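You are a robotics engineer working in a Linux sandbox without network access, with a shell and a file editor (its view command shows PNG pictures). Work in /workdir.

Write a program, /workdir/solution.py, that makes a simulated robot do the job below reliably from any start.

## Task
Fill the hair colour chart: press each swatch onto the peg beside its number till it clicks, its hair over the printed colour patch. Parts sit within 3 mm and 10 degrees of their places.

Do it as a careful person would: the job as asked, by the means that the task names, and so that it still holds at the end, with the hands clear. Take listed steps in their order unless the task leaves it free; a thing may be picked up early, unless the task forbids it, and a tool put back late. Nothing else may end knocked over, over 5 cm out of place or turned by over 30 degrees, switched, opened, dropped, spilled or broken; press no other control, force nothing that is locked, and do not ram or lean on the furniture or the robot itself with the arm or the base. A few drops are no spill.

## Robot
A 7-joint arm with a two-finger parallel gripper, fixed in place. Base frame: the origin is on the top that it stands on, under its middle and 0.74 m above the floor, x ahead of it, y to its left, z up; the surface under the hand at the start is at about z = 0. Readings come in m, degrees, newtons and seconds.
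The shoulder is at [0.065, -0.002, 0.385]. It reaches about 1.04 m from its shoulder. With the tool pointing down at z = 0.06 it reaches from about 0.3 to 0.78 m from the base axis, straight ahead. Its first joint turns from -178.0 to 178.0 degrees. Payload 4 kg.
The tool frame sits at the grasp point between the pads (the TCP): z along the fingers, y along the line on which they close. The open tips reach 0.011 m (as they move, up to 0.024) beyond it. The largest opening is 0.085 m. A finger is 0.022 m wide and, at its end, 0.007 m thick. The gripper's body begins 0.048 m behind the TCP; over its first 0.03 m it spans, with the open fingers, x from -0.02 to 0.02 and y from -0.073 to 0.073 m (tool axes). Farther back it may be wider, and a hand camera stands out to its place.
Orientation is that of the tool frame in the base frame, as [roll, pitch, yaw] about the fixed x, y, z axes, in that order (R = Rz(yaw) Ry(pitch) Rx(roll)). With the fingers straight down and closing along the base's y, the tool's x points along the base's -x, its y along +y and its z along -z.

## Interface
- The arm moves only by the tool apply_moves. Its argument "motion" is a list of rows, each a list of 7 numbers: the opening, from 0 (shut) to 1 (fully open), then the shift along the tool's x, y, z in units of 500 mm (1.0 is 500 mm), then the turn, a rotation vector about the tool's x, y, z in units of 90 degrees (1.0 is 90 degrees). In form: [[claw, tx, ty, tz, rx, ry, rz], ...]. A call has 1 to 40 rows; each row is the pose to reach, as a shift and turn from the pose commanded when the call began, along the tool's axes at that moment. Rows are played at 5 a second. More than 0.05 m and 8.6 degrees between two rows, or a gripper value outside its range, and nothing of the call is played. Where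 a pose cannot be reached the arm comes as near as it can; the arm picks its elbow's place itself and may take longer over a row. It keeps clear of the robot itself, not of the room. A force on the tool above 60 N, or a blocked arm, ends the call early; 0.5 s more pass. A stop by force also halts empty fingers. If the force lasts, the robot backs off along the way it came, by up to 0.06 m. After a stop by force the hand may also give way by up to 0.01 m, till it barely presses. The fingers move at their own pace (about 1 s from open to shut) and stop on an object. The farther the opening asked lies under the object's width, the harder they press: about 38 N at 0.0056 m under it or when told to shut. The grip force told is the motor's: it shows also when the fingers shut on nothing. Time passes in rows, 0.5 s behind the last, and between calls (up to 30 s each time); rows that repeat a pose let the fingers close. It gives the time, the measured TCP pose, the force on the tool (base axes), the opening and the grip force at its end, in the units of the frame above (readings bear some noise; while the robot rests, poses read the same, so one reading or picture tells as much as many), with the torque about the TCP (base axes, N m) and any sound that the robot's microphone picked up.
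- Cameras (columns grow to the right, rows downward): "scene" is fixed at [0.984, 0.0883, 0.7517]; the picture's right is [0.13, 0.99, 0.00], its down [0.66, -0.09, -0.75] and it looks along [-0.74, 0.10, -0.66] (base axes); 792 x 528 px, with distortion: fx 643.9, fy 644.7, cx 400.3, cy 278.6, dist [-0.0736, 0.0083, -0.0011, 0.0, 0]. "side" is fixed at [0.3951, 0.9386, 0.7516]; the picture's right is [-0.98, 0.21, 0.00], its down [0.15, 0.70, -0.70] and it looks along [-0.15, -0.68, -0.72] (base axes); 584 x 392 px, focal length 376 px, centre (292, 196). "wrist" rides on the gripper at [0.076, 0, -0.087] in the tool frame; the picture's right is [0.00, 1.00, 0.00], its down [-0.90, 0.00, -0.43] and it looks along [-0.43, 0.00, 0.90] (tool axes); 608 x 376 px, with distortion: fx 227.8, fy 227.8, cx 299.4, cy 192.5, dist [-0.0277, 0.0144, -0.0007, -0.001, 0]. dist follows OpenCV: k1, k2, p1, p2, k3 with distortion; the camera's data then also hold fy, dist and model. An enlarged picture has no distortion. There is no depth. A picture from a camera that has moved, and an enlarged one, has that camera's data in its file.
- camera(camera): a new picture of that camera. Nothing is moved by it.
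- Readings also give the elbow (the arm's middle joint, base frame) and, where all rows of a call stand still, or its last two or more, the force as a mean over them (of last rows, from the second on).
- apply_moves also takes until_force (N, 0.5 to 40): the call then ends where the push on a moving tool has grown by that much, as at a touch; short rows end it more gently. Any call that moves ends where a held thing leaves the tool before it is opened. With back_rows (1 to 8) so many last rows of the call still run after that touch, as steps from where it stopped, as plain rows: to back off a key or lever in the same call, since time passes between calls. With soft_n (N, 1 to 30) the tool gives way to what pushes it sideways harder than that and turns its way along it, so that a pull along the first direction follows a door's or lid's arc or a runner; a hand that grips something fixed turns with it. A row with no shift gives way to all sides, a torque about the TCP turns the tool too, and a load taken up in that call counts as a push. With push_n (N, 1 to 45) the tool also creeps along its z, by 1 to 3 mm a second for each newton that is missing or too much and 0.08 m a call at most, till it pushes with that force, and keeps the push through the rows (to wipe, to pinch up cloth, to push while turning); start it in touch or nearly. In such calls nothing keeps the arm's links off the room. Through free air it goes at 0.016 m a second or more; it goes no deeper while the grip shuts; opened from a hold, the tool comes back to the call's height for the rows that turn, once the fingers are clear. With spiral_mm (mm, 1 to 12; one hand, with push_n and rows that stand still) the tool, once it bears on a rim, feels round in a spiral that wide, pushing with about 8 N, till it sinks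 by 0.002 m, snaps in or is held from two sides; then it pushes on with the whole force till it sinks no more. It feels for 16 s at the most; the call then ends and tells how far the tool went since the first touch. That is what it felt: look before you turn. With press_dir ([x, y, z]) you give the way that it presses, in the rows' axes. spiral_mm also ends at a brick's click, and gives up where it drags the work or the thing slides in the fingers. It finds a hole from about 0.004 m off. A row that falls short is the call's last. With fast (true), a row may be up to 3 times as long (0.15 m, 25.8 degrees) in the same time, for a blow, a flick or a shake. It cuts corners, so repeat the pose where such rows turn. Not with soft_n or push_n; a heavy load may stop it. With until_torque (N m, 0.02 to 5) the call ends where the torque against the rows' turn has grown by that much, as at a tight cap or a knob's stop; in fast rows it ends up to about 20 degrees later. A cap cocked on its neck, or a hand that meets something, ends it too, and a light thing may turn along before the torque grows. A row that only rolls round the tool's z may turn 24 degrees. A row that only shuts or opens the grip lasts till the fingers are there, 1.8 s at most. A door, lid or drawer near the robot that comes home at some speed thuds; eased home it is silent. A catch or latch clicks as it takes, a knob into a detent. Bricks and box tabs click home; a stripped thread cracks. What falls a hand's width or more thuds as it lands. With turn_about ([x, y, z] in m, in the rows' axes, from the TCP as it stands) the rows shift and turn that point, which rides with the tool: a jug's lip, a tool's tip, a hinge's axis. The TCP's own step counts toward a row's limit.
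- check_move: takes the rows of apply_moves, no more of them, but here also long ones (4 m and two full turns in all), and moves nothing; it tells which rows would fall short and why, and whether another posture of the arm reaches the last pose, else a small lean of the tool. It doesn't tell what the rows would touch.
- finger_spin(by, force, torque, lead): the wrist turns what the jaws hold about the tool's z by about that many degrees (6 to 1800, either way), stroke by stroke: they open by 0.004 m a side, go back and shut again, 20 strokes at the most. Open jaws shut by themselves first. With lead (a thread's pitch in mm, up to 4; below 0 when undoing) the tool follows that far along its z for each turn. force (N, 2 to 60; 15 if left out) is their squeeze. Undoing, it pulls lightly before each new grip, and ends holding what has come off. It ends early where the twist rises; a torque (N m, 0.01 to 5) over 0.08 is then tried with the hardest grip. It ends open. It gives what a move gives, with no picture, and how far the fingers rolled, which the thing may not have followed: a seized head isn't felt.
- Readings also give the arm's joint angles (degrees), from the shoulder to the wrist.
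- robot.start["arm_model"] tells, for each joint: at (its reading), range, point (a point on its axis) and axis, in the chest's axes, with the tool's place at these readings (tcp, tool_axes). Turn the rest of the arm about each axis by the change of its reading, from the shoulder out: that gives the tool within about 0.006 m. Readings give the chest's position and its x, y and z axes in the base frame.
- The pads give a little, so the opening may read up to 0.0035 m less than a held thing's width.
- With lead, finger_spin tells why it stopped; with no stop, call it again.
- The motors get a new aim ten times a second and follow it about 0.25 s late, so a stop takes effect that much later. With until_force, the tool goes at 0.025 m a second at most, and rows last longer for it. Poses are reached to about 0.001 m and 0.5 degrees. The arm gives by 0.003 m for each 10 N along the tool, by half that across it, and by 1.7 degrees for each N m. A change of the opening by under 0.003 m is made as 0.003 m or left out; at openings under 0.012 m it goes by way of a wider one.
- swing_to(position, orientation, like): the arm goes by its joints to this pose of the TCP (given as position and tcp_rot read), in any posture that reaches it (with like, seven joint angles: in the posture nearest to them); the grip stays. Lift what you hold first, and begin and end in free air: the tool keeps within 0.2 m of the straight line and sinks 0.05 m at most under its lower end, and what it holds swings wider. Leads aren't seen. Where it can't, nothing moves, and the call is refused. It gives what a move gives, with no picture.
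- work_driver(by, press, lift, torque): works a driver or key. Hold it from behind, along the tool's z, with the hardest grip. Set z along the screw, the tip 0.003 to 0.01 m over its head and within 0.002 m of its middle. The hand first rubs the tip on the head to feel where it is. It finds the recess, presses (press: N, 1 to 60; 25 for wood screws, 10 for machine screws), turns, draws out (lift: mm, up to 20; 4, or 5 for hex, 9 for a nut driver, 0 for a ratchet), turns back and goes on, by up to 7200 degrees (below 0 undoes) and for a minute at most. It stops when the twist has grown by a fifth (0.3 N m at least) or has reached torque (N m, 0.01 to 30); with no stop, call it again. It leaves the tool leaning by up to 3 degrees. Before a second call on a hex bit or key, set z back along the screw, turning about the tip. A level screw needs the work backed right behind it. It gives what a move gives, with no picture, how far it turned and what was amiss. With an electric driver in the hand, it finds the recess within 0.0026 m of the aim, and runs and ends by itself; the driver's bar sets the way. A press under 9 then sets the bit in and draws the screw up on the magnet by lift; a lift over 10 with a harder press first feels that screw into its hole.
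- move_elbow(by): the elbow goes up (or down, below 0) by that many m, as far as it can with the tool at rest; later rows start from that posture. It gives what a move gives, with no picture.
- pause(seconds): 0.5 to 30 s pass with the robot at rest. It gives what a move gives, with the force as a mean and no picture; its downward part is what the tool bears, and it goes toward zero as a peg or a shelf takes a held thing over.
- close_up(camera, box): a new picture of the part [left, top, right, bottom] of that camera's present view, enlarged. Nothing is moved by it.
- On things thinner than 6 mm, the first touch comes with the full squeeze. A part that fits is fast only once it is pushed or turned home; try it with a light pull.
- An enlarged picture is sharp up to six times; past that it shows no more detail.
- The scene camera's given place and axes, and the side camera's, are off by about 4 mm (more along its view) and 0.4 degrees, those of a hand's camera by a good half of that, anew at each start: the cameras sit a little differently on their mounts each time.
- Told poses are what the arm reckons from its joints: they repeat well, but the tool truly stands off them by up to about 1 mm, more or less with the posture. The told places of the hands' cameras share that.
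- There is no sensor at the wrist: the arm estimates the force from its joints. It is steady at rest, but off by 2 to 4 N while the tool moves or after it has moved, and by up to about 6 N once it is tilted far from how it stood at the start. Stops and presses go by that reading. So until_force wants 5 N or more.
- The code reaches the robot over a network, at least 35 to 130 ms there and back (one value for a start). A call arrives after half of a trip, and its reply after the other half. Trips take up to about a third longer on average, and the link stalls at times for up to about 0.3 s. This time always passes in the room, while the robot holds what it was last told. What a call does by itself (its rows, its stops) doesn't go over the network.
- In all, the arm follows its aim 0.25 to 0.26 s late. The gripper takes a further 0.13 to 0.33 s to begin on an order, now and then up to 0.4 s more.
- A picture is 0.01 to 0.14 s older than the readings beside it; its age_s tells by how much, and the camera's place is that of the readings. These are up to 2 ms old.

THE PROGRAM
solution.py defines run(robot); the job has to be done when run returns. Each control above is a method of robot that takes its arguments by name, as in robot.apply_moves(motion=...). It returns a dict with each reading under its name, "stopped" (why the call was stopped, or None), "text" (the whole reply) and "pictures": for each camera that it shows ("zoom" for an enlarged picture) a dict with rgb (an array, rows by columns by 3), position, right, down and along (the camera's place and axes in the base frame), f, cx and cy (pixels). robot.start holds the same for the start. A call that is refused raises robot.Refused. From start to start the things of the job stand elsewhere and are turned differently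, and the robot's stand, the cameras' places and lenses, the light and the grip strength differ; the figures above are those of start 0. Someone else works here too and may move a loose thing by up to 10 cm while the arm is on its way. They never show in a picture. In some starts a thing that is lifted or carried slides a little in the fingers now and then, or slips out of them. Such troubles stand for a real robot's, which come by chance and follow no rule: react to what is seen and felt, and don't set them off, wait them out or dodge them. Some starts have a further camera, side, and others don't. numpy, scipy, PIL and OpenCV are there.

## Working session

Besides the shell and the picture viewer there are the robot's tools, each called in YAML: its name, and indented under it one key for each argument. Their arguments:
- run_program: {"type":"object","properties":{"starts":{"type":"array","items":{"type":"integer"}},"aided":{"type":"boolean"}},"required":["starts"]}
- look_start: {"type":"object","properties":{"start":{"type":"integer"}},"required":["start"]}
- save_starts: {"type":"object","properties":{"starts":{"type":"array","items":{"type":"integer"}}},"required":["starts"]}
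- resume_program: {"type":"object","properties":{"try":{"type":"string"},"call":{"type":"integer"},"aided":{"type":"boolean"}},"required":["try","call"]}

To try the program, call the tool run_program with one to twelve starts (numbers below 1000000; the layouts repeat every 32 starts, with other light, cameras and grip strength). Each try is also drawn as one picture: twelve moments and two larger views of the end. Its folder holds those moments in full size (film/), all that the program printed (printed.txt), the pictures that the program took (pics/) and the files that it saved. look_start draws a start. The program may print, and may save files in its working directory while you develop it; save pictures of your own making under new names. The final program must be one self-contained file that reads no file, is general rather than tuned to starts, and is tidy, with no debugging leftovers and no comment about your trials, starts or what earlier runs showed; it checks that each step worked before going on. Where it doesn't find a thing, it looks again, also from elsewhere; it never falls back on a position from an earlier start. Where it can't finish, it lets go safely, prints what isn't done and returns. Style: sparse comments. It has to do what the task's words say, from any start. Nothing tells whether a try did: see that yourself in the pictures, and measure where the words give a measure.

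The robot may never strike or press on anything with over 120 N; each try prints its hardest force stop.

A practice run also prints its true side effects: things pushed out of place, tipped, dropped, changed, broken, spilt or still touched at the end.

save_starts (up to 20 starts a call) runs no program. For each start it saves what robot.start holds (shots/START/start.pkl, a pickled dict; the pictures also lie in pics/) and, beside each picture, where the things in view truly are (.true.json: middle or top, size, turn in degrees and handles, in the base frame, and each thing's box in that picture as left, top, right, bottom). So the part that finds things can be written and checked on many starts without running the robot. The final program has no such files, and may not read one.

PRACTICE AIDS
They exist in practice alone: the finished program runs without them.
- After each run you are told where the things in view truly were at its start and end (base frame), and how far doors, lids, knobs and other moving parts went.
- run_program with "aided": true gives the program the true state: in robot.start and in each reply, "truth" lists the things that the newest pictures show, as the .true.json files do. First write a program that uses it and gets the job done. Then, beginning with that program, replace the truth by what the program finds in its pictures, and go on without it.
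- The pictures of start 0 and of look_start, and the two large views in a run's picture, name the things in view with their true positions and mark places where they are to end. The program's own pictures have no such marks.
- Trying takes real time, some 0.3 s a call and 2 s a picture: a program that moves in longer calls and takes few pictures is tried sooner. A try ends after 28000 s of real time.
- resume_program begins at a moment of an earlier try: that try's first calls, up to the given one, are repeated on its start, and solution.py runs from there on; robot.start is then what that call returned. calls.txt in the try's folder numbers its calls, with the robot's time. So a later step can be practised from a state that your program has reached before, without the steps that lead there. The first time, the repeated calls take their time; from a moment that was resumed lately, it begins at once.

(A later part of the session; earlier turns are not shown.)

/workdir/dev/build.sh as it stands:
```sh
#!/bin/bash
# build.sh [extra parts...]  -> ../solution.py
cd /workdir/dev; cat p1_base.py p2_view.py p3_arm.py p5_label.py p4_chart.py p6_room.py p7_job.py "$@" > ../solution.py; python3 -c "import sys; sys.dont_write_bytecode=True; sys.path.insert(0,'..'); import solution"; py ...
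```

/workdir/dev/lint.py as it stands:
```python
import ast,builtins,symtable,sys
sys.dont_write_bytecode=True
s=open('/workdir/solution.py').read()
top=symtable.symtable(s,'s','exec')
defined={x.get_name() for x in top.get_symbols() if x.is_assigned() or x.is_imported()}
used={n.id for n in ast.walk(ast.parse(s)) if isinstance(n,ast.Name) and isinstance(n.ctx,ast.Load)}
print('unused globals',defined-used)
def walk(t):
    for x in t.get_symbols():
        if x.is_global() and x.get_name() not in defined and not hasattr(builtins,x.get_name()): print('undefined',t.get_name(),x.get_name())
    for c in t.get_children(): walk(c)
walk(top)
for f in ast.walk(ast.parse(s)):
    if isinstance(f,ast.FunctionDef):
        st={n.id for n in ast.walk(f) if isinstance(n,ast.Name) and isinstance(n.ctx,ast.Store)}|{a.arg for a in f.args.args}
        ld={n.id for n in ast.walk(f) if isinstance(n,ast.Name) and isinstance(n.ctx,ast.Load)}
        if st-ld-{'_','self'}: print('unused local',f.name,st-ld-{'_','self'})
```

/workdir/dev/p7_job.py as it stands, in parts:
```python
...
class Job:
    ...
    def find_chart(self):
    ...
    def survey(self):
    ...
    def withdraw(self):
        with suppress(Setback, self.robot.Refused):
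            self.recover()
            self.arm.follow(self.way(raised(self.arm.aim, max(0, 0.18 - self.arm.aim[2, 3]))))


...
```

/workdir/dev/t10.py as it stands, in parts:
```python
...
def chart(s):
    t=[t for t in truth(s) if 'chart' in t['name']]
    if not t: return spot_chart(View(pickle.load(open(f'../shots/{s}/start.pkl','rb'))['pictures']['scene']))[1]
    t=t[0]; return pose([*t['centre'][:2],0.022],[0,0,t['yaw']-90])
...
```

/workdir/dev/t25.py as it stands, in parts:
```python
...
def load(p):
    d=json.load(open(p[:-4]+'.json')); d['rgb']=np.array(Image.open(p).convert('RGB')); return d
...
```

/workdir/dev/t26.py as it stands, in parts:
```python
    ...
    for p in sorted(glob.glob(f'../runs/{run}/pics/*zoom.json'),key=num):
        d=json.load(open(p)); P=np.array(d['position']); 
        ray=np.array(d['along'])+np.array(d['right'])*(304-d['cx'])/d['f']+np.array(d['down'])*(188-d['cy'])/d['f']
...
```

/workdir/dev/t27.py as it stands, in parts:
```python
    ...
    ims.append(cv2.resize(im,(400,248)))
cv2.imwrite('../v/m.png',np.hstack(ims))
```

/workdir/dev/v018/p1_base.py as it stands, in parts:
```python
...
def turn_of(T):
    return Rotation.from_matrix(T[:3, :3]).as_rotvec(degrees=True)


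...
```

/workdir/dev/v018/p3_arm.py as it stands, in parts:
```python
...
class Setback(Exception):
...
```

```bash
cd /workdir/dev; sed -i 's/calibrate(V\[1:9:2\],L\[.site.\])\[0\]/calibrate(V[1:9:2],L["site"])[1]/' rp.py; cat > z_retry.py <<'EOF'


np.set_printoptions(suppress=True, precision=1)
_learn = Job.learn_chart
def _l(j, guess, distance, fixed):
    _learn(j, guess, distance, fixed)
    print(distance, round(j.arm.state['time']), j.chart.T[:3, 3] * 1000, turn_of(j.chart.T), j.arm.mount[:3, 3] * 1000, turn_of(j.arm.mount), len({s.number for s in j.chart.swatches}))
    if distance != 0.33:
        j.chart = j.table = None; j.hints = []
        raise Setback('test')
Job.learn_chart = _l
def run(robot):
    j = Job(robot); j.find_chart(); j.survey()
    print('missing', [s.number for s in j.chart.swatches if s.T is None]); j.withdraw()
EOF
./build.sh z_retry.py
```

```text
1564 ../solution.py
```

run_program:
  starts: [102,84]

```text
start 102: the program ran to its end; ended at 136 s after 111 calls; force stops 0; side effects: none; picture: runs/019_start102/film.png
truly, at the start (base frame, m): black hair swatch middle [0.453, -0.032, 0.013], turned 35.0 degrees; chestnut hair swatch middle [0.452, 0.051, 0.014], turned 116.0 degrees; ash hair swatch middle [0.307, 0.548, 0.016], turned -134.0 degrees; golden hair swatch middle [0.388, 0.109, 0.016], turned -170.0 degrees; blonde hair swatch middle [0.458, 0.695, 0.012], turned -44.0 degrees; cherry hair swatch middle [0.421, 0.506, 0.016], turned 61.0 degrees; copper hair swatch middle [0.227, 0.575, 0.012], turned -145.0 degrees; honey hair swatch middle [0.296, 0.055, 0.016], turned 95.0 degrees; slate hair swatch middle [0.296, -0.002, 0.016], turned 89.0 degrees; silver hair swatch middle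 [0.296, 0.62, 0.016], turned 82.0 degrees; rose hair swatch middle [0.288, -0.056, 0.016], turned -119.0 degrees; violet hair swatch middle [0.296, 0.109, 0.016], turned 88.0 degrees; navy hair swatch middle [0.386, 0.623, 0.016], turned 95.0 degrees; lagoon hair swatch middle [0.386, -0.001, 0.016], turned 95.0 degrees; moss hair swatch middle [0.296, 0.679, 0.016], turned 95.0 degrees; hair colour chart middle [0.345, 0.31, 0.019], turned 90.0 degrees
truly, at the end (base frame, m): black hair swatch middle [0.453, -0.032, 0.013], turned 35.0 degrees; chestnut hair swatch middle [0.452, 0.051, 0.014], turned 116.0 degrees; ash hair swatch middle [0.307, 0.548, 0.016], turned -134.0 degrees; golden hair swatch middle [0.388, 0.109, 0.016], turned -170.0 degrees; blonde hair swatch middle [0.458, 0.695, 0.012], turned -44.0 degrees; cherry hair swatch middle [0.421, 0.506, 0.016], turned 61.0 degrees; copper hair swatch middle [0.227, 0.575, 0.012], turned -145.0 degrees; honey hair swatch middle [0.296, 0.055, 0.016], turned 95.0 degrees; slate hair swatch middle [0.296, -0.002, 0.016], turned 89.0 degrees; silver hair swatch middle [0.296, 0.62, 0.016], turned 82.0 degrees; rose hair swatch middle [0.288, -0.056, 0.016], turned -119.0 degrees; violet hair swatch middle [0.296, 0.109, 0.016], turned 88.0 degrees; navy hair swatch middle [0.386, 0.623, 0.016], turned 95.0 degrees; lagoon hair swatch middle [0.386, -0.001, 0.016], turned 95.0 degrees; moss hair swatch middle [0.296, 0.679, 0.016], turned 95.0 degrees; staff t-shirt middle [0.494, -0.239, 0.05], its own corners (two of the hem, then the upper outer ends) [[0.451, -0.338, 0.006], [0.469, -0.306, 0.005], [0.534, -0.336, 0.035], [0.519, -0.335, 0.008]], the middle of its top edge [0.516, -0.18, 0.082], 12%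 lying open
0.26 23 [345.8 310.2  20.9] [ 0.1 -0.  -0.3] [-2.9 -0.4 -2.4] [-0.1  0.1 -0.3] 15
Looking for the chart again: test
0.3 51 [345.8 310.2  21.1] [ 0.1  0.  -0.3] [-2.7 -0.4 -2.6] [-0.1  0.1 -0.3] 15
Looking for the chart again: test
0.28 82 [345.6 310.2  21.6] [ 0.1  0.  -0.4] [-3.  -0.3 -3. ] [-0.1  0.1 -0.3] 15
Looking for the chart again: test
0.33 109 [345.4 310.2  21.3] [ 0.1 -0.  -0.4] [-2.4 -0.1 -2.9] [-0.   0.  -0.3] 15
missing []

start 84: the program ran to its end; ended at 138 s after 112 calls; force stops 0; side effects: none; picture: runs/019_start84/film.png
truly, at the start (base frame, m): black hair swatch middle [0.197, -0.207, 0.016], turned 48.0 degrees; chestnut hair swatch middle [0.316, -0.175, 0.014], turned -119.0 degrees; ash hair swatch middle [0.685, 0.182, 0.012], turned 167.0 degrees; golden hair swatch middle [0.316, -0.088, 0.016], turned 50.0 degrees; blonde hair swatch middle [0.718, 0.313, 0.016], turned 48.0 degrees; cherry hair swatch middle [0.599, 0.195, 0.016], turned 49.0 degrees; copper hair swatch middle [0.575, 0.298, 0.016], turned 48.0 degrees; honey hair swatch middle [0.211, -0.07, 0.016], turned 179.0 degrees; slate hair swatch middle [0.172, -0.105, 0.016], turned 44.0 degrees; silver hair swatch middle [0.578, 0.376, 0.015], turned -70.0 degrees; rose hair swatch middle [0.142, -0.145, 0.016], turned 5.0 degrees; violet hair swatch middle [0.251, -0.026, 0.016], turned 43.0 degrees; navy hair swatch middle [0.678, 0.274, 0.016], turned 50.0 degrees; lagoon hair swatch middle [0.237, -0.167, 0.016], turned 50.0 degrees; moss hair swatch middle [0.654, 0.377, 0.016], turned 50.0 degrees
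truly, at the end (base frame, m): black hair swatch middle [0.197, -0.207, 0.016], turned 48.0 degrees; chestnut hair swatch middle [0.316, -0.175, 0.014], turned -119.0 degrees; ash hair swatch middle [0.685, 0.182, 0.012], turned 167.0 degrees; golden hair swatch middle [0.316, -0.088, 0.016], turned 50.0 degrees; blonde hair swatch middle [0.718, 0.313, 0.016], turned 48.0 degrees; cherry hair swatch middle [0.599, 0.195, 0.016], turned 49.0 degrees; copper hair swatch middle [0.575, 0.298, 0.016], turned 48.0 degrees; honey hair swatch middle [0.211, -0.07, 0.016], turned 179.0 degrees; slate hair swatch middle [0.172, -0.105, 0.016], turned 44.0 degrees; silver hair swatch middle [0.578, 0.376, 0.015], turned -70.0 degrees; rose hair swatch middle [0.142, -0.145, 0.016], turned 5.0 degrees; violet hair swatch middle [0.251, -0.026, 0.016], turned 43.0 degrees; navy hair swatch middle [0.678, 0.274, 0.016], turned 50.0 degrees; lagoon hair swatch middle [0.237, -0.167, 0.016], turned 50.0 degrees; moss hair swatch middle [0.654, 0.377, 0.016], turned 50.0 degrees; guest towel middle [0.993, 0.337, 0.021], its own corners [[0.99, 0.272, 0.003], [0.992, 0.358, 0.006], [1.007, 0.463, 0.006], [0.881, 0.298, 0.005]], 35% lying open
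0.26 23 [427.2  81.6  22.2] [ -0.   0. -45.] [-1.3  3.  -0.8] [ 0.2  0.2 -0.1] 15
Looking for the chart again: test
0.3 52 [427.1  81.7  22.3] [ -0.    0.  -45.1] [-1.3  3.  -1. ] [ 0.2  0.2 -0. ] 15
Looking for the chart again: test
0.28 83 [427.1  81.2  22.4] [ -0.   -0.  -45.1] [-1.3  2.9 -0.8] [ 0.1  0.2 -0. ] 15
Looking for the chart again: test
0.33 110 [427.2  81.3  22.3] [ -0.1  -0.  -45. ] [-1.4  2.8 -0.9] [ 0.1  0.2 -0.1] 15
missing []
```

```bash
cd /workdir/dev; ./build.sh; python3 lint.py; awk 'length>100' ../solution.py; mkdir -p v020; cp p[1-7]*.py v020/; cp ../solution.py v020/
```

```text
1550 ../solution.py
unused globals {'run'}
unused local trace_mat {'seen'}
```

run_program:
  starts: [102,112,114,115,116,117,119,121,122,123,125,126]

```text
start 102: the program ran to its end; ended at 475 s after 393 calls; force stops 0; side effects: none; picture: runs/020_start102/film.png
truly, at the start (base frame, m): black hair swatch middle [0.453, -0.032, 0.013], turned 35.0 degrees; chestnut hair swatch middle [0.452, 0.051, 0.014], turned 116.0 degrees; ash hair swatch middle [0.307, 0.548, 0.016], turned -134.0 degrees; golden hair swatch middle [0.388, 0.109, 0.016], turned -170.0 degrees; blonde hair swatch middle [0.458, 0.695, 0.012], turned -44.0 degrees; cherry hair swatch middle [0.421, 0.506, 0.016], turned 61.0 degrees; copper hair swatch middle [0.227, 0.575, 0.012], turned -145.0 degrees; honey hair swatch middle [0.296, 0.055, 0.016], turned 95.0 degrees; slate hair swatch middle [0.296, -0.002, 0.016], turned 89.0 degrees; silver hair swatch middle [0.296, 0.62, 0.016], turned 82.0 degrees; rose hair swatch middle [0.288, -0.056, 0.016], turned -119.0 degrees; violet hair swatch middle [0.296, 0.109, 0.016], turned 88.0 degrees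; navy hair swatch middle [0.386, 0.623, 0.016], turned 95.0 degrees; lagoon hair swatch middle [0.386, -0.001, 0.016], turned 95.0 degrees; moss hair swatch middle [0.296, 0.679, 0.016], turned 95.0 degrees; hair colour chart middle [0.345, 0.31, 0.019], turned 90.0 degrees
truly, at the end (base frame, m): black hair swatch middle [0.292, 0.178, 0.03], turned 90.0 degrees; chestnut hair swatch middle [0.292, 0.237, 0.03], turned 90.0 degrees; ash hair swatch middle [0.292, 0.298, 0.03], turned 90.0 degrees; golden hair swatch middle [0.292, 0.358, 0.03], turned 90.0 degrees; blonde hair swatch middle [0.292, 0.418, 0.03], turned 90.0 degrees; cherry hair swatch middle [0.35, 0.177, 0.03], turned 90.0 degrees; copper hair swatch middle [0.35, 0.237, 0.03], turned 90.0 degrees; honey hair swatch middle [0.35, 0.297, 0.03], turned 90.0 degrees; slate hair swatch middle [0.35, 0.358, 0.03], turned 90.0 degrees; silver hair swatch middle [0.35, 0.417, 0.03], turned 90.0 degrees; rose hair swatch middle [0.408, 0.177, 0.03], turned 90.0 degrees; violet hair swatch middle [0.408, 0.237, 0.03], turned 90.0 degrees; navy hair swatch middle [0.408, 0.298, 0.03], turned 90.0 degrees; lagoon hair swatch middle [0.408, 0.357, 0.03], turned 90.0 degrees; moss hair swatch middle [0.408, 0.417, 0.03], turned 90.0 degrees; hair colour chart middle [0.346, 0.31, 0.019], turned 90.0 degrees
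All swatches are on their pegs.

start 112: the program ran to its end; ended at 796 s after 613 calls; force stops 0; side effects: none; picture: runs/020_start112/film.png
truly, at the start (base frame, m): black hair swatch middle [0.41, -0.168, 0.012], turned 124.0 degrees; chestnut hair swatch middle [0.336, -0.046, 0.016], turned 90.0 degrees; ash hair swatch middle [0.336, 0.464, 0.016], turned 85.0 degrees; golden hair swatch middle [0.401, -0.025, 0.014], turned 131.0 degrees; blonde hair swatch middle [0.336, 0.579, 0.016], turned 93.0 degrees; cherry hair swatch middle [0.336, 0.411, 0.016], turned 94.0 degrees; copper hair swatch middle [0.249, 0.46, 0.016], turned -17.0 degrees; honey hair swatch middle [0.18, -0.062, 0.008], turned 165.0 degrees; slate hair swatch middle [0.26, -0.1, 0.016], turned 138.0 degrees; silver hair swatch middle [0.217, 0.527, 0.016], turned 169.0 degrees; rose hair swatch middle [0.209, -0.168, 0.016], turned -171.0 degrees; violet hair swatch middle [0.246, 0.009, 0.016], turned 88.0 degrees; navy hair swatch middle [0.394, 0.519, 0.016], turned -172.0 degrees; lagoon hair swatch middle [0.329, -0.158, 0.016], turned 37.0 degrees; moss hair swatch middle [0.246, 0.579, 0.016], turned 95.0 degrees; hair colour chart middle [0.295, 0.21, 0.019], turned 90.0 degrees
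truly, at the end (base frame, m): black hair swatch middle [0.242, 0.077, 0.03], turned 91.0 degrees; chestnut hair swatch middle [0.242, 0.137, 0.03], turned 90.0 degrees; ash hair swatch middle [0.242, 0.197, 0.03], turned 90.0 degrees; golden hair swatch middle [0.242, 0.257, 0.03], turned 90.0 degrees; blonde hair swatch middle [0.242, 0.317, 0.03], turned 90.0 degrees; cherry hair swatch middle [0.3, 0.077, 0.03], turned 90.0 degrees; copper hair swatch middle [0.3, 0.137, 0.03], turned 91.0 degrees; honey hair swatch middle [0.3, 0.197, 0.03], turned 90.0 degrees; slate hair swatch middle [0.3, 0.257, 0.03], turned 90.0 degrees; silver hair swatch middle [0.3, 0.317, 0.03], turned 90.0 degrees; rose hair swatch middle [0.358, 0.077, 0.03], turned 90.0 degrees; violet hair swatch middle [0.358, 0.137, 0.03], turned 90.0 degrees; navy hair swatch middle [0.358, 0.197, 0.03], turned 90.0 degrees; lagoon hair swatch middle [0.358, 0.257, 0.03], turned 90.0 degrees; moss hair swatch middle [0.358, 0.317, 0.03], turned 90.0 degrees; hair colour chart middle [0.295, 0.21, 0.019], turned 90.0 degrees
Swatch 39: the hand has no room round it
Swatch 39: the hand has no room round it
Swatch 52: the hand has no room round it
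Swatch 52: the hand has no room round it
Swatch 52: the hand has no room round it
All swatches are on their pegs.

start 114: the program ran to its end; ended at 938 s after 710 calls; force stops 0; side effects: none; picture: runs/020_start114/film.png
truly, at the start (base frame, m): black hair swatch middle [0.386, -0.157, 0.016], turned 93.0 degrees; chestnut hair swatch middle [0.386, -0.046, 0.016], turned 90.0 degrees; ash hair swatch middle [0.348, 0.462, 0.016], turned 96.0 degrees; golden hair swatch middle [0.449, -0.005, 0.014], turned -144.0 degrees; blonde hair swatch middle [0.452, 0.586, 0.013], turned 156.0 degrees; cherry hair swatch middle [0.423, 0.41, 0.016], turned 99.0 degrees; copper hair swatch middle [0.236, 0.442, 0.012], turned -13.0 degrees; honey hair swatch middle [0.296, -0.045, 0.016], turned 95.0 degrees; slate hair swatch middle [0.266, -0.099, 0.016], turned -17.0 degrees; silver hair swatch middle [0.31, 0.521, 0.016], turned 85.0 degrees; rose hair swatch middle [0.287, -0.18, 0.016], turned 175.0 degrees; violet hair swatch middle [0.296, 0.009, 0.016], turned 88.0 degrees; navy hair swatch middle [0.386, 0.523, 0.016], turned 95.0 degrees; lagoon hair swatch middle [0.386, -0.101, 0.016], turned 95.0 degrees; moss hair swatch middle [0.269, 0.578, 0.016], turned -50.0 degrees; staff t-shirt middle [0.494, -0.338, 0.05], its own corners (two of the hem, then the upper outer ends) [[0.451, -0.438, 0.006], [0.469, -0.405, 0.005], [0.534, -0.435, 0.035], [0.519, -0.435, 0.008]], the middle of its top edge [0.516, -0.28, 0.082], 12% lying open
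truly, at the end (base frame, m): black hair swatch middle [0.292, 0.077, 0.03], turned 90.0 degrees; chestnut hair swatch middle [0.292, 0.137, 0.03], turned 90.0 degrees; ash hair swatch middle [0.292, 0.197, 0.03], turned 90.0 degrees; golden hair swatch middle [0.292, 0.257, 0.03], turned 90.0 degrees; blonde hair swatch middle [0.292, 0.317, 0.03], turned 90.0 degrees; cherry hair swatch middle [0.35, 0.077, 0.03], turned 90.0 degrees; copper hair swatch middle [0.35, 0.137, 0.03], turned 90.0 degrees; honey hair swatch middle [0.35, 0.197, 0.03], turned 90.0 degrees; slate hair swatch middle [0.35, 0.257, 0.03], turned 90.0 degrees; silver hair swatch middle [0.35, 0.317, 0.03], turned 90.0 degrees; rose hair swatch middle [0.408, 0.077, 0.03], turned 90.0 degrees; violet hair swatch middle [0.408, 0.137, 0.03], turned 90.0 degrees; navy hair swatch middle [0.408, 0.198, 0.03], turned 90.0 degrees; lagoon hair swatch middle [0.408, 0.257, 0.03], turned 90.0 degrees; moss hair swatch middle [0.408, 0.317, 0.03], turned 90.0 degrees; hair colour chart middle [0.345, 0.21, 0.019], turned 90.0 degrees
Swatch 8: stopped in row 1: the held thing left the tool; the commanded pose is now the measured one
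Swatch 8: stopped in row 8: the held thing left the tool; the commanded pose is now the measured one
Swatch 26: stopped in row 10: the held thing left the tool; the commanded pose is now the measured one
Swatch 39: its label does not show in the hand
Swatch 39: its label does not show in the hand
Swatch 71: stopped in row 8: the held thing left the tool; the commanded pose is now the measured one
Swatch 8: stopped in row 1: the held thing left the tool; the commanded pose is now the measured one
All swatches are on their pegs.

start 115: the program ran to its end; ended at 779 s after 584 calls; force stops 0; side effects: none; picture: runs/020_start115/film.png
truly, at the start (base frame, m): black hair swatch middle [0.386, -0.107, 0.016], turned 93.0 degrees; chestnut hair swatch middle [0.456, 0.006, 0.013], turned 68.0 degrees; ash hair swatch middle [0.419, 0.506, 0.016], turned 141.0 degrees; golden hair swatch middle [0.386, 0.061, 0.016], turned 95.0 degrees; blonde hair swatch middle [0.386, 0.629, 0.016], turned 93.0 degrees; cherry hair swatch middle [0.341, 0.449, 0.016], turned -88.0 degrees; copper hair swatch middle [0.296, 0.517, 0.016], turned 93.0 degrees; honey hair swatch middle [0.231, -0.034, 0.011], turned -75.0 degrees; slate hair swatch middle [0.316, -0.07, 0.016], turned 44.0 degrees; silver hair swatch middle [0.224, 0.587, 0.011], turned -34.0 degrees; rose hair swatch middle [0.266, -0.138, 0.016], turned -156.0 degrees; violet hair swatch middle [0.316, 0.04, 0.016], turned 4.0 degrees; navy hair swatch middle [0.386, 0.573, 0.016], turned 95.0 degrees; lagoon hair swatch middle [0.416, -0.062, 0.016], turned -77.0 degrees; moss hair swatch middle [0.296, 0.63, 0.016], turned 95.0 degrees; hair colour chart middle [0.345, 0.26, 0.019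], turned 90.0 degrees
truly, at the end (base frame, m): black hair swatch middle [0.292, 0.128, 0.03], turned 90.0 degrees; chestnut hair swatch middle [0.292, 0.187, 0.03], turned 89.0 degrees; ash hair swatch middle [0.292, 0.248, 0.03], turned 90.0 degrees; golden hair swatch middle [0.292, 0.308, 0.03], turned 90.0 degrees; blonde hair swatch middle [0.292, 0.368, 0.03], turned 90.0 degrees; cherry hair swatch middle [0.35, 0.128, 0.03], turned 90.0 degrees; copper hair swatch middle [0.35, 0.188, 0.03], turned 90.0 degrees; honey hair swatch middle [0.35, 0.248, 0.03], turned 90.0 degrees; slate hair swatch middle [0.35, 0.308, 0.03], turned 90.0 degrees; silver hair swatch middle [0.35, 0.368, 0.03], turned 90.0 degrees; rose hair swatch middle [0.408, 0.128, 0.03], turned 90.0 degrees; violet hair swatch middle [0.408, 0.188, 0.03], turned 90.0 degrees; navy hair swatch middle [0.408, 0.248, 0.03], turned 90.0 degrees; lagoon hair swatch middle [0.408, 0.308, 0.03], turned 90.0 degrees; moss hair swatch middle [0.408, 0.368, 0.03], turned 90.0 degrees; hair colour chart middle [0.346, 0.261, 0.019], turned 90.0 degrees
Swatch 39: the jaws missed it
Swatch 34: stopped in row 5: the held thing left the tool; the commanded pose is now the measured one
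Swatch 75: stopped in row 5: the held thing left the tool; the commanded pose is now the measured one
All swatches are on their pegs.

start 116: the program ran to its end; ended at 547 s after 460 calls; force stops 0; side effects: none; picture: runs/020_start116/film.png
truly, at the start (base frame, m): black hair swatch middle [0.197, -0.207, 0.016], turned 48.0 degrees; chestnut hair swatch middle [0.316, -0.175, 0.014], turned -119.0 degrees; ash hair swatch middle [0.685, 0.182, 0.012], turned 167.0 degrees; golden hair swatch middle [0.316, -0.088, 0.016], turned 50.0 degrees; blonde hair swatch middle [0.718, 0.313, 0.016], turned 48.0 degrees; cherry hair swatch middle [0.599, 0.195, 0.016], turned 49.0 degrees; copper hair swatch middle [0.575, 0.298, 0.016], turned 48.0 degrees; honey hair swatch middle [0.211, -0.07, 0.016], turned 179.0 degrees; slate hair swatch middle [0.172, -0.105, 0.016], turned 44.0 degrees; silver hair swatch middle [0.578, 0.376, 0.015], turned -70.0 degrees; rose hair swatch middle [0.142, -0.145, 0.016], turned 5.0 degrees; violet hair swatch middle [0.251, -0.026, 0.016], turned 43.0 degrees; navy hair swatch middle [0.678, 0.274, 0.016], turned 50.0 degrees; lagoon hair swatch middle [0.237, -0.167, 0.016], turned 50.0 degrees; moss hair swatch middle [0.654, 0.377, 0.016], turned 50.0 degrees; hair colour chart middle [0.428, 0.081, 0.019], turned 45.0 degrees
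truly, at the end (base frame, m): black hair swatch middle [0.297, 0.025, 0.03], turned 45.0 degrees; chestnut hair swatch middle [0.339, 0.068, 0.03], turned 45.0 degrees; ash hair swatch middle [0.381, 0.11, 0.03], turned 45.0 degrees; golden hair swatch middle [0.424, 0.153, 0.03], turned 45.0 degrees; blonde hair swatch middle [0.466, 0.195, 0.03], turned 45.0 degrees; cherry hair swatch middle [0.338, -0.016, 0.03], turned 45.0 degrees; copper hair swatch middle [0.38, 0.027, 0.03], turned 45.0 degrees; honey hair swatch middle [0.422, 0.069, 0.03], turned 45.0 degrees; slate hair swatch middle [0.465, 0.112, 0.03], turned 45.0 degrees; silver hair swatch middle [0.507, 0.154, 0.03], turned 46.0 degrees; rose hair swatch middle [0.379, -0.057, 0.03], turned 45.0 degrees; violet hair swatch middle [0.421, -0.014, 0.03], turned 45.0 degrees; navy hair swatch middle [0.464, 0.028, 0.03], turned 45.0 degrees; lagoon hair swatch middle [0.506, 0.071, 0.03], turned 45.0 degrees; moss hair swatch middle [0.548, 0.113, 0.03], turned 45.0 degrees; hair colour chart middle [0.428, 0.082, 0.019], turned 45.0 degrees
Swatch 39: stopped in row 1: the held thing left the tool; the commanded pose is now the measured one
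All swatches are on their pegs.

start 117: the program ran to its end; ended at 528 s after 423 calls; force stops 0; side effects: none; picture: runs/020_start117/film.png
truly, at the start (base frame, m): black hair swatch middle [0.409, -0.047, 0.016], turned -87.0 degrees; chestnut hair swatch middle [0.363, 0.06, 0.016], turned -171.0 degrees; ash hair swatch middle [0.386, 0.564, 0.016], turned 85.0 degrees; golden hair swatch middle [0.42, 0.12, 0.016], turned -105.0 degrees; blonde hair swatch middle [0.386, 0.679, 0.016], turned 93.0 degrees; cherry hair swatch middle [0.386, 0.511, 0.016], turned 94.0 degrees; copper hair swatch middle [0.296, 0.567, 0.016], turned 93.0 degrees; honey hair swatch middle [0.239, 0.049, 0.014], turned 31.0 degrees; slate hair swatch middle [0.296, -0.002, 0.016], turned 89.0 degrees; silver hair swatch middle [0.296, 0.62, 0.016], turned 82.0 degrees; rose hair swatch middle [0.231, -0.103, 0.011], turned -76.0 degrees; violet hair swatch middle [0.296, 0.109, 0.016], turned 88.0 degrees; navy hair swatch middle [0.386, 0.623, 0.016], turned 95.0 degrees; lagoon hair swatch middle [0.386, -0.001, 0.016], turned 95.0 degrees; moss hair swatch middle [0.262, 0.691, 0.016], turned 74.0 degrees; hair colour chart middle [0.345, 0.31, 0.019], turned 90.0 degrees
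truly, at the end (base frame, m): black hair swatch middle [0.292, 0.177, 0.03], turned 90.0 degrees; chestnut hair swatch middle [0.292, 0.237, 0.03], turned 90.0 degrees; ash hair swatch middle [0.292, 0.297, 0.03], turned 90.0 degrees; golden hair swatch middle [0.292, 0.357, 0.03], turned 90.0 degrees; blonde hair swatch middle [0.292, 0.417, 0.03], turned 90.0 degrees; cherry hair swatch middle [0.35, 0.177, 0.03], turned 90.0 degrees; copper hair swatch middle [0.35, 0.237, 0.03], turned 90.0 degrees; honey hair swatch middle [0.35, 0.297, 0.03], turned 90.0 degrees; slate hair swatch middle [0.35, 0.357, 0.03], turned 90.0 degrees; silver hair swatch middle [0.35, 0.417, 0.03], turned 90.0 degrees; rose hair swatch middle [0.408, 0.177, 0.03], turned 90.0 degrees; violet hair swatch middle [0.408, 0.237, 0.03], turned 90.0 degrees; navy hair swatch middle [0.408, 0.298, 0.03], turned 91.0 degrees; lagoon hair swatch middle [0.408, 0.357, 0.03], turned 90.0 degrees; moss hair swatch middle [0.408, 0.417, 0.03], turned 90.0 degrees; hair colour chart middle [0.346, 0.31, 0.019], turned 90.0 degrees
Swatch 4: the jaws missed it
All swatches are on their pegs.

start 119: the program ran to its end; ended at 564 s after 462 calls; force stops 0; side effects: none; picture: runs/020_start119/film.png
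truly, at the start (base frame, m): black hair swatch middle [0.345, -0.175, 0.016], turned 160.0 degrees; chestnut hair swatch middle [0.401, -0.048, 0.014], turned -157.0 degrees; ash hair swatch middle [0.401, 0.481, 0.013], turned -3.0 degrees; golden hair swatch middle [0.336, 0.011, 0.016], turned 95.0 degrees; blonde hair swatch middle [0.402, 0.56, 0.013], turned -9.0 degrees; cherry hair swatch middle [0.291, 0.439, 0.016], turned -148.0 degrees; copper hair swatch middle [0.225, 0.459, 0.016], turned -94.0 degrees; honey hair swatch middle [0.264, -0.048, 0.016], turned -92.0 degrees; slate hair swatch middle [0.23, -0.105, 0.016], turned 80.0 degrees; silver hair swatch middle [0.246, 0.52, 0.016], turned 82.0 degrees; rose hair swatch middle [0.271, -0.194, 0.013], turned -165.0 degrees; violet hair swatch middle [0.245, 0.01, 0.016], turned -63.0 degrees; navy hair swatch middle [0.336, 0.523, 0.016], turned 95.0 degrees; lagoon hair swatch middle [0.309, -0.104, 0.016], turned 4.0 degrees; moss hair swatch middle [0.246, 0.58, 0.016], turned 95.0 degrees; hair colour chart middle [0.295, 0.21, 0.019], turned 90.0 degrees
truly, at the end (base frame, m): black hair swatch middle [0.242, 0.077, 0.03], turned 90.0 degrees; chestnut hair swatch middle [0.242, 0.138, 0.03], turned 90.0 degrees; ash hair swatch middle [0.242, 0.198, 0.03], turned 91.0 degrees; golden hair swatch middle [0.242, 0.257, 0.03], turned 90.0 degrees; blonde hair swatch middle [0.242, 0.318, 0.03], turned 90.0 degrees; cherry hair swatch middle [0.3, 0.077, 0.03], turned 90.0 degrees; copper hair swatch middle [0.3, 0.137, 0.03], turned 90.0 degrees; honey hair swatch middle [0.3, 0.197, 0.03], turned 90.0 degrees; slate hair swatch middle [0.3, 0.257, 0.03], turned 90.0 degrees; silver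 hair swatch middle [0.3, 0.317, 0.03], turned 90.0 degrees; rose hair swatch middle [0.358, 0.077, 0.03], turned 90.0 degrees; violet hair swatch middle [0.358, 0.137, 0.03], turned 90.0 degrees; navy hair swatch middle [0.358, 0.197, 0.03], turned 90.0 degrees; lagoon hair swatch middle [0.358, 0.257, 0.03], turned 90.0 degrees; moss hair swatch middle [0.358, 0.317, 0.03], turned 90.0 degrees; hair colour chart middle [0.295, 0.21, 0.019], turned 90.0 degrees
Swatch 52: the jaws missed it
All swatches are on their pegs.

start 121: the program ran to its end; ended at 519 s after 427 calls; force stops 0; side effects: none; picture: runs/020_start121/film.png
truly, at the start (base frame, m): black hair swatch middle [0.374, -0.074, 0.016], turned 162.0 degrees; chestnut hair swatch middle [0.459, 0.059, 0.012], turned 149.0 degrees; ash hair swatch middle [0.308, 0.534, 0.016], turned -27.0 degrees; golden hair swatch middle [0.386, 0.111, 0.016], turned 95.0 degrees; blonde hair swatch middle [0.443, 0.684, 0.015], turned 112.0 degrees; cherry hair swatch middle [0.386, 0.511, 0.016], turned 94.0 degrees; copper hair swatch middle [0.197, 0.587, 0.008], turned -91.0 degrees; honey hair swatch middle [0.238, 0.058, 0.014], turned -74.0 degrees; slate hair swatch middle [0.272, 0.007, 0.016], turned 77.0 degrees; silver hair swatch middle [0.296, 0.62, 0.016], turned 82.0 degrees; rose hair swatch middle [0.266, -0.054, 0.016], turned 67.0 degrees; violet hair swatch middle [0.296, 0.109, 0.016], turned 88.0 degrees; navy hair swatch middle [0.386, 0.623, 0.016], turned 95.0 degrees; lagoon hair swatch middle [0.347, 0.013, 0.016], turned 95.0 degrees; moss hair swatch middle [0.233, 0.683, 0.011], turned 168.0 degrees; hair colour chart middle [0.345, 0.31, 0.019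], turned 90.0 degrees
truly, at the end (base frame, m): black hair swatch middle [0.292, 0.178, 0.03], turned 90.0 degrees; chestnut hair swatch middle [0.292, 0.238, 0.03], turned 90.0 degrees; ash hair swatch middle [0.292, 0.298, 0.03], turned 90.0 degrees; golden hair swatch middle [0.292, 0.358, 0.03], turned 90.0 degrees; blonde hair swatch middle [0.292, 0.418, 0.03], turned 92.0 degrees; cherry hair swatch middle [0.35, 0.178, 0.03], turned 90.0 degrees; copper hair swatch middle [0.35, 0.238, 0.03], turned 90.0 degrees; honey hair swatch middle [0.35, 0.298, 0.03], turned 90.0 degrees; slate hair swatch middle [0.35, 0.358, 0.03], turned 90.0 degrees; silver hair swatch middle [0.35, 0.418, 0.03], turned 90.0 degrees; rose hair swatch middle [0.408, 0.177, 0.03], turned 90.0 degrees; violet hair swatch middle [0.408, 0.238, 0.03], turned 90.0 degrees; navy hair swatch middle [0.408, 0.298, 0.03], turned 90.0 degrees; lagoon hair swatch middle [0.408, 0.358, 0.03], turned 90.0 degrees; moss hair swatch middle [0.408, 0.418, 0.03], turned 90.0 degrees; hair colour chart middle [0.346, 0.311, 0.019], turned 90.0 degrees
Swatch 39: the jaws missed it
All swatches are on their pegs.

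start 122: the program ran to its end; ended at 631 s after 487 calls; force stops 0; side effects: none; picture: runs/020_start122/film.png
truly, at the start (base frame, m): black hair swatch middle [0.416, -0.069, 0.016], turned -36.0 degrees; chestnut hair swatch middle [0.499, 0.153, 0.008], turned -11.0 degrees; ash hair swatch middle [0.323, 0.536, 0.016], turned 33.0 degrees; golden hair swatch middle [0.368, 0.093, 0.016], turned -137.0 degrees; blonde hair swatch middle [0.386, 0.679, 0.016], turned 93.0 degrees; cherry hair swatch middle [0.443, 0.516, 0.016], turned -75.0 degrees; copper hair swatch middle [0.24, 0.573, 0.013], turned 81.0 degrees; honey hair swatch middle [0.272, 0.052, 0.016], turned 18.0 degrees; slate hair swatch middle [0.296, -0.002, 0.016], turned 89.0 degrees; silver hair swatch middle [0.296, 0.62, 0.016], turned 82.0 degrees; rose hair swatch middle [0.27, -0.068, 0.016], turned 169.0 degrees; violet hair swatch middle [0.296, 0.109, 0.016], turned 88.0 degrees; navy hair swatch middle [0.413, 0.613, 0.016], turned 70.0 degrees; lagoon hair swatch middle [0.39, 0.013, 0.016], turned 34.0 degrees; moss hair swatch middle [0.237, 0.692, 0.012], turned -178.0 degrees; hair colour chart middle [0.345, 0.31, 0.019], turned 90.0 degrees
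truly, at the end (base frame, m): black hair swatch middle [0.292, 0.177, 0.03], turned 89.0 degrees; chestnut hair swatch middle [0.292, 0.238, 0.03], turned 90.0 degrees; ash hair swatch middle [0.292, 0.298, 0.03], turned 90.0 degrees; golden hair swatch middle [0.292, 0.358, 0.03], turned 90.0 degrees; blonde hair swatch middle [0.292, 0.418, 0.03], turned 90.0 degrees; cherry hair swatch middle [0.35, 0.178, 0.03], turned 90.0 degrees; copper hair swatch middle [0.35, 0.237, 0.03], turned 90.0 degrees; honey hair swatch middle [0.35, 0.298, 0.03], turned 90.0 degrees; slate hair swatch middle [0.35, 0.358, 0.03], turned 90.0 degrees; silver hair swatch middle [0.35, 0.418, 0.03], turned 90.0 degrees; rose hair swatch middle [0.408, 0.178, 0.03], turned 90.0 degrees; violet hair swatch middle [0.408, 0.237, 0.03], turned 90.0 degrees; navy hair swatch middle [0.408, 0.298, 0.03], turned 91.0 degrees; lagoon hair swatch middle [0.408, 0.357, 0.03], turned 90.0 degrees; moss hair swatch middle [0.408, 0.418, 0.03], turned 92.0 degrees; hair colour chart middle [0.346, 0.311, 0.019], turned 90.0 degrees
Swatch 52: stopped in row 5: the held thing left the tool; the commanded pose is now the measured one
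Swatch 52: stopped in row 9: the held thing left the tool; the commanded pose is now the measured one
All swatches are on their pegs.

start 123: the program ran to its end; ended at 639 s after 512 calls; force stops 0; side effects: none; picture: runs/020_start123/film.png
truly, at the start (base frame, m): black hair swatch middle [0.395, -0.051, 0.016], turned -126.0 degrees; chestnut hair swatch middle [0.543, 0.09, 0.008], turned -124.0 degrees; ash hair swatch middle [0.386, 0.564, 0.016], turned 85.0 degrees; golden hair swatch middle [0.386, 0.111, 0.016], turned 95.0 degrees; blonde hair swatch middle [0.332, 0.688, 0.016], turned -157.0 degrees; cherry hair swatch middle [0.313, 0.509, 0.016], turned 126.0 degrees; copper hair swatch middle [0.296, 0.567, 0.016], turned 93.0 degrees; honey hair swatch middle [0.296, 0.055, 0.016], turned 95.0 degrees; slate hair swatch middle [0.296, -0.002, 0.016], turned 89.0 degrees; silver hair swatch middle [0.296, 0.62, 0.016], turned 82.0 degrees; rose hair swatch middle [0.288, -0.099, 0.012], turned 99.0 degrees; violet hair swatch middle [0.296, 0.109, 0.016], turned 88.0 degrees; navy hair swatch middle [0.445, 0.625, 0.016], turned -133.0 degrees; lagoon hair swatch middle [0.4, 0.009, 0.016], turned -108.0 degrees; moss hair swatch middle [0.264, 0.699, 0.016], turned -109.0 degrees; hair colour chart middle [0.345, 0.31, 0.019], turned 90.0 degrees
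truly, at the end (base frame, m): black hair swatch middle [0.292, 0.177, 0.03], turned 90.0 degrees; chestnut hair swatch middle [0.292, 0.237, 0.03], turned 90.0 degrees; ash hair swatch middle [0.292, 0.298, 0.03], turned 90.0 degrees; golden hair swatch middle [0.292, 0.358, 0.03], turned 90.0 degrees; blonde hair swatch middle [0.292, 0.418, 0.03], turned 90.0 degrees; cherry hair swatch middle [0.35, 0.178, 0.03], turned 90.0 degrees; copper hair swatch middle [0.35, 0.238, 0.03], turned 90.0 degrees; honey hair swatch middle [0.35, 0.298, 0.03], turned 90.0 degrees; slate hair swatch middle [0.35, 0.358, 0.03], turned 90.0 degrees; silver hair swatch middle [0.35, 0.418, 0.03], turned 90.0 degrees; rose hair swatch middle [0.408, 0.178, 0.03], turned 90.0 degrees; violet hair swatch middle [0.408, 0.238, 0.03], turned 90.0 degrees; navy hair swatch middle [0.408, 0.297, 0.03], turned 90.0 degrees; lagoon hair swatch middle [0.408, 0.357, 0.03], turned 90.0 degrees; moss hair swatch middle [0.408, 0.417, 0.03], turned 90.0 degrees; hair colour chart middle [0.346, 0.311, 0.019], turned 90.0 degrees
Swatch 1: it does not go onto its peg
Swatch 63: stopped in row 11: the held thing left the tool; the commanded pose is now the measured one
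All swatches are on their pegs.

start 125: the program ran to its end; ended at 493 s after 421 calls; force stops 0; side effects: none; picture: runs/020_start125/film.png
truly, at the start (base frame, m): black hair swatch middle [0.402, -0.068, 0.016], turned -43.0 degrees; chestnut hair swatch middle [0.442, 0.052, 0.015], turned 92.0 degrees; ash hair swatch middle [0.386, 0.564, 0.016], turned 85.0 degrees; golden hair swatch middle [0.386, 0.111, 0.016], turned 95.0 degrees; blonde hair swatch middle [0.386, 0.679, 0.016], turned 93.0 degrees; cherry hair swatch middle [0.362, 0.511, 0.016], turned 142.0 degrees; copper hair swatch middle [0.235, 0.583, 0.012], turned -5.0 degrees; honey hair swatch middle [0.296, 0.055, 0.016], turned 95.0 degrees; slate hair swatch middle [0.296, -0.002, 0.016], turned 89.0 degrees; silver hair swatch middle [0.296, 0.62, 0.016], turned 82.0 degrees; rose hair swatch middle [0.296, -0.056, 0.016], turned 98.0 degrees; violet hair swatch middle [0.315, 0.109, 0.016], turned -145.0 degrees; navy hair swatch middle [0.386, 0.623, 0.016], turned 95.0 degrees; lagoon hair swatch middle [0.386, -0.001, 0.016], turned 95.0 degrees; moss hair swatch middle [0.24, 0.693, 0.013], turned 171.0 degrees; hair colour chart middle [0.345, 0.31, 0.019], turned 90.0 degrees
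truly, at the end (base frame, m): black hair swatch middle [0.292, 0.178, 0.03], turned 90.0 degrees; chestnut hair swatch middle [0.292, 0.238, 0.03], turned 90.0 degrees; ash hair swatch middle [0.292, 0.298, 0.03], turned 90.0 degrees; golden hair swatch middle [0.292, 0.358, 0.03], turned 91.0 degrees; blonde hair swatch middle [0.292, 0.418, 0.03], turned 90.0 degrees; cherry hair swatch middle [0.35, 0.178, 0.03], turned 90.0 degrees; copper hair swatch middle [0.35, 0.238, 0.03], turned 90.0 degrees; honey hair swatch middle [0.35, 0.298, 0.03], turned 90.0 degrees; slate hair swatch middle [0.35, 0.358, 0.03], turned 90.0 degrees; silver hair swatch middle [0.35, 0.418, 0.03], turned 90.0 degrees; rose hair swatch middle [0.408, 0.178, 0.03], turned 90.0 degrees; violet hair swatch middle [0.408, 0.238, 0.03], turned 90.0 degrees; navy hair swatch middle [0.408, 0.298, 0.03], turned 90.0 degrees; lagoon hair swatch middle [0.408, 0.358, 0.03], turned 90.0 degrees; moss hair swatch middle [0.408, 0.418, 0.03], turned 90.0 degrees; hair colour chart middle [0.346, 0.311, 0.019], turned 90.0 degrees
All swatches are on their pegs.

start 126: the program ran to its end; ended at 573 s after 457 calls; force stops 0; side effects: none; picture: runs/020_start126/film.png
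truly, at the start (base frame, m): black hair swatch middle [0.386, -0.107, 0.016], turned 93.0 degrees; chestnut hair swatch middle [0.369, 0.005, 0.016], turned -170.0 degrees; ash hair swatch middle [0.453, 0.514, 0.013], turned 30.0 degrees; golden hair swatch middle [0.439, 0.061, 0.015], turned 47.0 degrees; blonde hair swatch middle [0.386, 0.629, 0.016], turned 93.0 degrees; cherry hair swatch middle [0.386, 0.461, 0.016], turned 94.0 degrees; copper hair swatch middle [0.296, 0.517, 0.016], turned 93.0 degrees; honey hair swatch middle [0.299, 0.0, 0.016], turned -165.0 degrees; slate hair swatch middle [0.296, -0.052, 0.016], turned 89.0 degrees; silver hair swatch middle [0.296, 0.57, 0.016], turned 82.0 degrees; rose hair swatch middle [0.236, -0.11, 0.012], turned -9.0 degrees; violet hair swatch middle [0.296, 0.059, 0.016], turned 88.0 degrees; navy hair swatch middle [0.387, 0.543, 0.016], turned 138.0 degrees; lagoon hair swatch middle [0.386, -0.051, 0.016], turned 95.0 degrees; moss hair swatch middle [0.263, 0.641, 0.016], turned -51.0 degrees; hair colour chart middle [0.345, 0.26, 0.019], turned 90.0 degrees
truly, at the end (base frame, m): black hair swatch middle [0.292, 0.127, 0.03], turned 90.0 degrees; chestnut hair swatch middle [0.292, 0.187, 0.03], turned 90.0 degrees; ash hair swatch middle [0.292, 0.247, 0.03], turned 90.0 degrees; golden hair swatch middle [0.292, 0.307, 0.03], turned 90.0 degrees; blonde hair swatch middle [0.292, 0.367, 0.03], turned 90.0 degrees; cherry hair swatch middle [0.35, 0.127, 0.03], turned 90.0 degrees; copper hair swatch middle [0.35, 0.187, 0.03], turned 89.0 degrees; honey hair swatch middle [0.35, 0.247, 0.03], turned 90.0 degrees; slate hair swatch middle [0.35, 0.307, 0.03], turned 90.0 degrees; silver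 hair swatch middle [0.35, 0.367, 0.03], turned 90.0 degrees; rose hair swatch middle [0.408, 0.128, 0.03], turned 90.0 degrees; violet hair swatch middle [0.408, 0.187, 0.03], turned 90.0 degrees; navy hair swatch middle [0.408, 0.247, 0.03], turned 90.0 degrees; lagoon hair swatch middle [0.408, 0.307, 0.03], turned 90.0 degrees; moss hair swatch middle [0.408, 0.367, 0.03], turned 90.0 degrees; hair colour chart middle [0.346, 0.26, 0.019], turned 90.0 degrees
Swatch 7: stopped in row 5: the held thing left the tool; the commanded pose is now the measured one
All swatches are on their pegs.
```

```bash
cd /workdir/dev; cat > lz.py <<'EOF'
"""lz.py run a b : list zoom pictures numbered a..b with where they look;  lz.py run - n n n : montage"""
import sys,json,glob,cv2,numpy as np,os
run=sys.argv[1]; num=lambda p:int(p.split('/')[-1].split('_')[0])
fs=sorted(glob.glob(f'../runs/{run}/pics/*.json'),key=num)
if sys.argv[2]=='-':
    w,h=map(int,os.environ.get('SZ','400x248').split('x')); c=int(os.environ.get('C',3)); out=[]
    for n in sys.argv[3:]:
        p=next(p for p in fs if num(p)==int(n)); im=cv2.resize(cv2.imread(p[:-5]+'.png'),(w,h),interpolation=cv2.INTER_AREA)
        out.append(cv2.putText(im,n,(4,18),0,0.6,(0,255,255),2))
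    while len(out)%c: out.append(out[0]*0)
    cv2.imwrite('../v/m.png',np.vstack([np.hstack(out[i:i+c]) for i in range(0,len(out),c)]))
else:
    for p in fs:
        if int(sys.argv[2])<=num(p)<=int(sys.argv[3]) and 'zoom' in p:
            d=json.load(open(p)); P=np.array(d['position'])
            ray=np.array(d['along'])+np.array(d['right'])*(304-d['cx'])/d['f']+np.array(d['down'])*(188-d['cy'])/d['f']
            q=P+ray*(0.024-P[2])/ray[2]
            if len(sys.argv)>4 and np.hypot(q[0]*1000-float(sys.argv[4]),q[1]*1000-float(sys.argv[5]))>float(sys.argv[6]): continue
            print(num(p),int(d['f']),np.round(P*1000).astype(int),np.round(q[:2]*1000).astype(int),end=' | ')
EOF
python3 lz.py 020_start123 50 150
```

```text
52 447 [379 632 305] [357 668] | 57 442 [577  83 211] [552  83] | 60 605 [611  45 171] [562  76] | 61 1361 [611  45 171] [562  77] | 70 353 [199 237 161] [274 259] | 71 1275 [199 237 161] [307 239] | 78 1340 [199 237 164] [279 237] | 87 616 [332  16 159] [403 -55] | 88 1361 [332  16 158] [403 -55] | 97 361 [366 163 150] [280 214] | 98 1287 [366 163 150] [237 183] | 105 369 [369 163 152] [280 215] | 106 1333 [369 163 152] [238 182] | 113 369 [369 164 153] [281 214] | 114 1333 [369 164 153] [237 181] | 121 371 [369 163 153] [281 214] | 122 1333 [369 163 153] [238 182] | 129 371 [369 164 154] [281 214] | 130 1333 [369 164 154] [237 181] | 137 370 [369 165 154] [281 214] | 138 1333 [369 165 154] [237 183] | 
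```

```bash
cd /workdir/dev; python3 lz.py 020_start123 - 88 97 98 106 122 138
```

```text
(no output)
```

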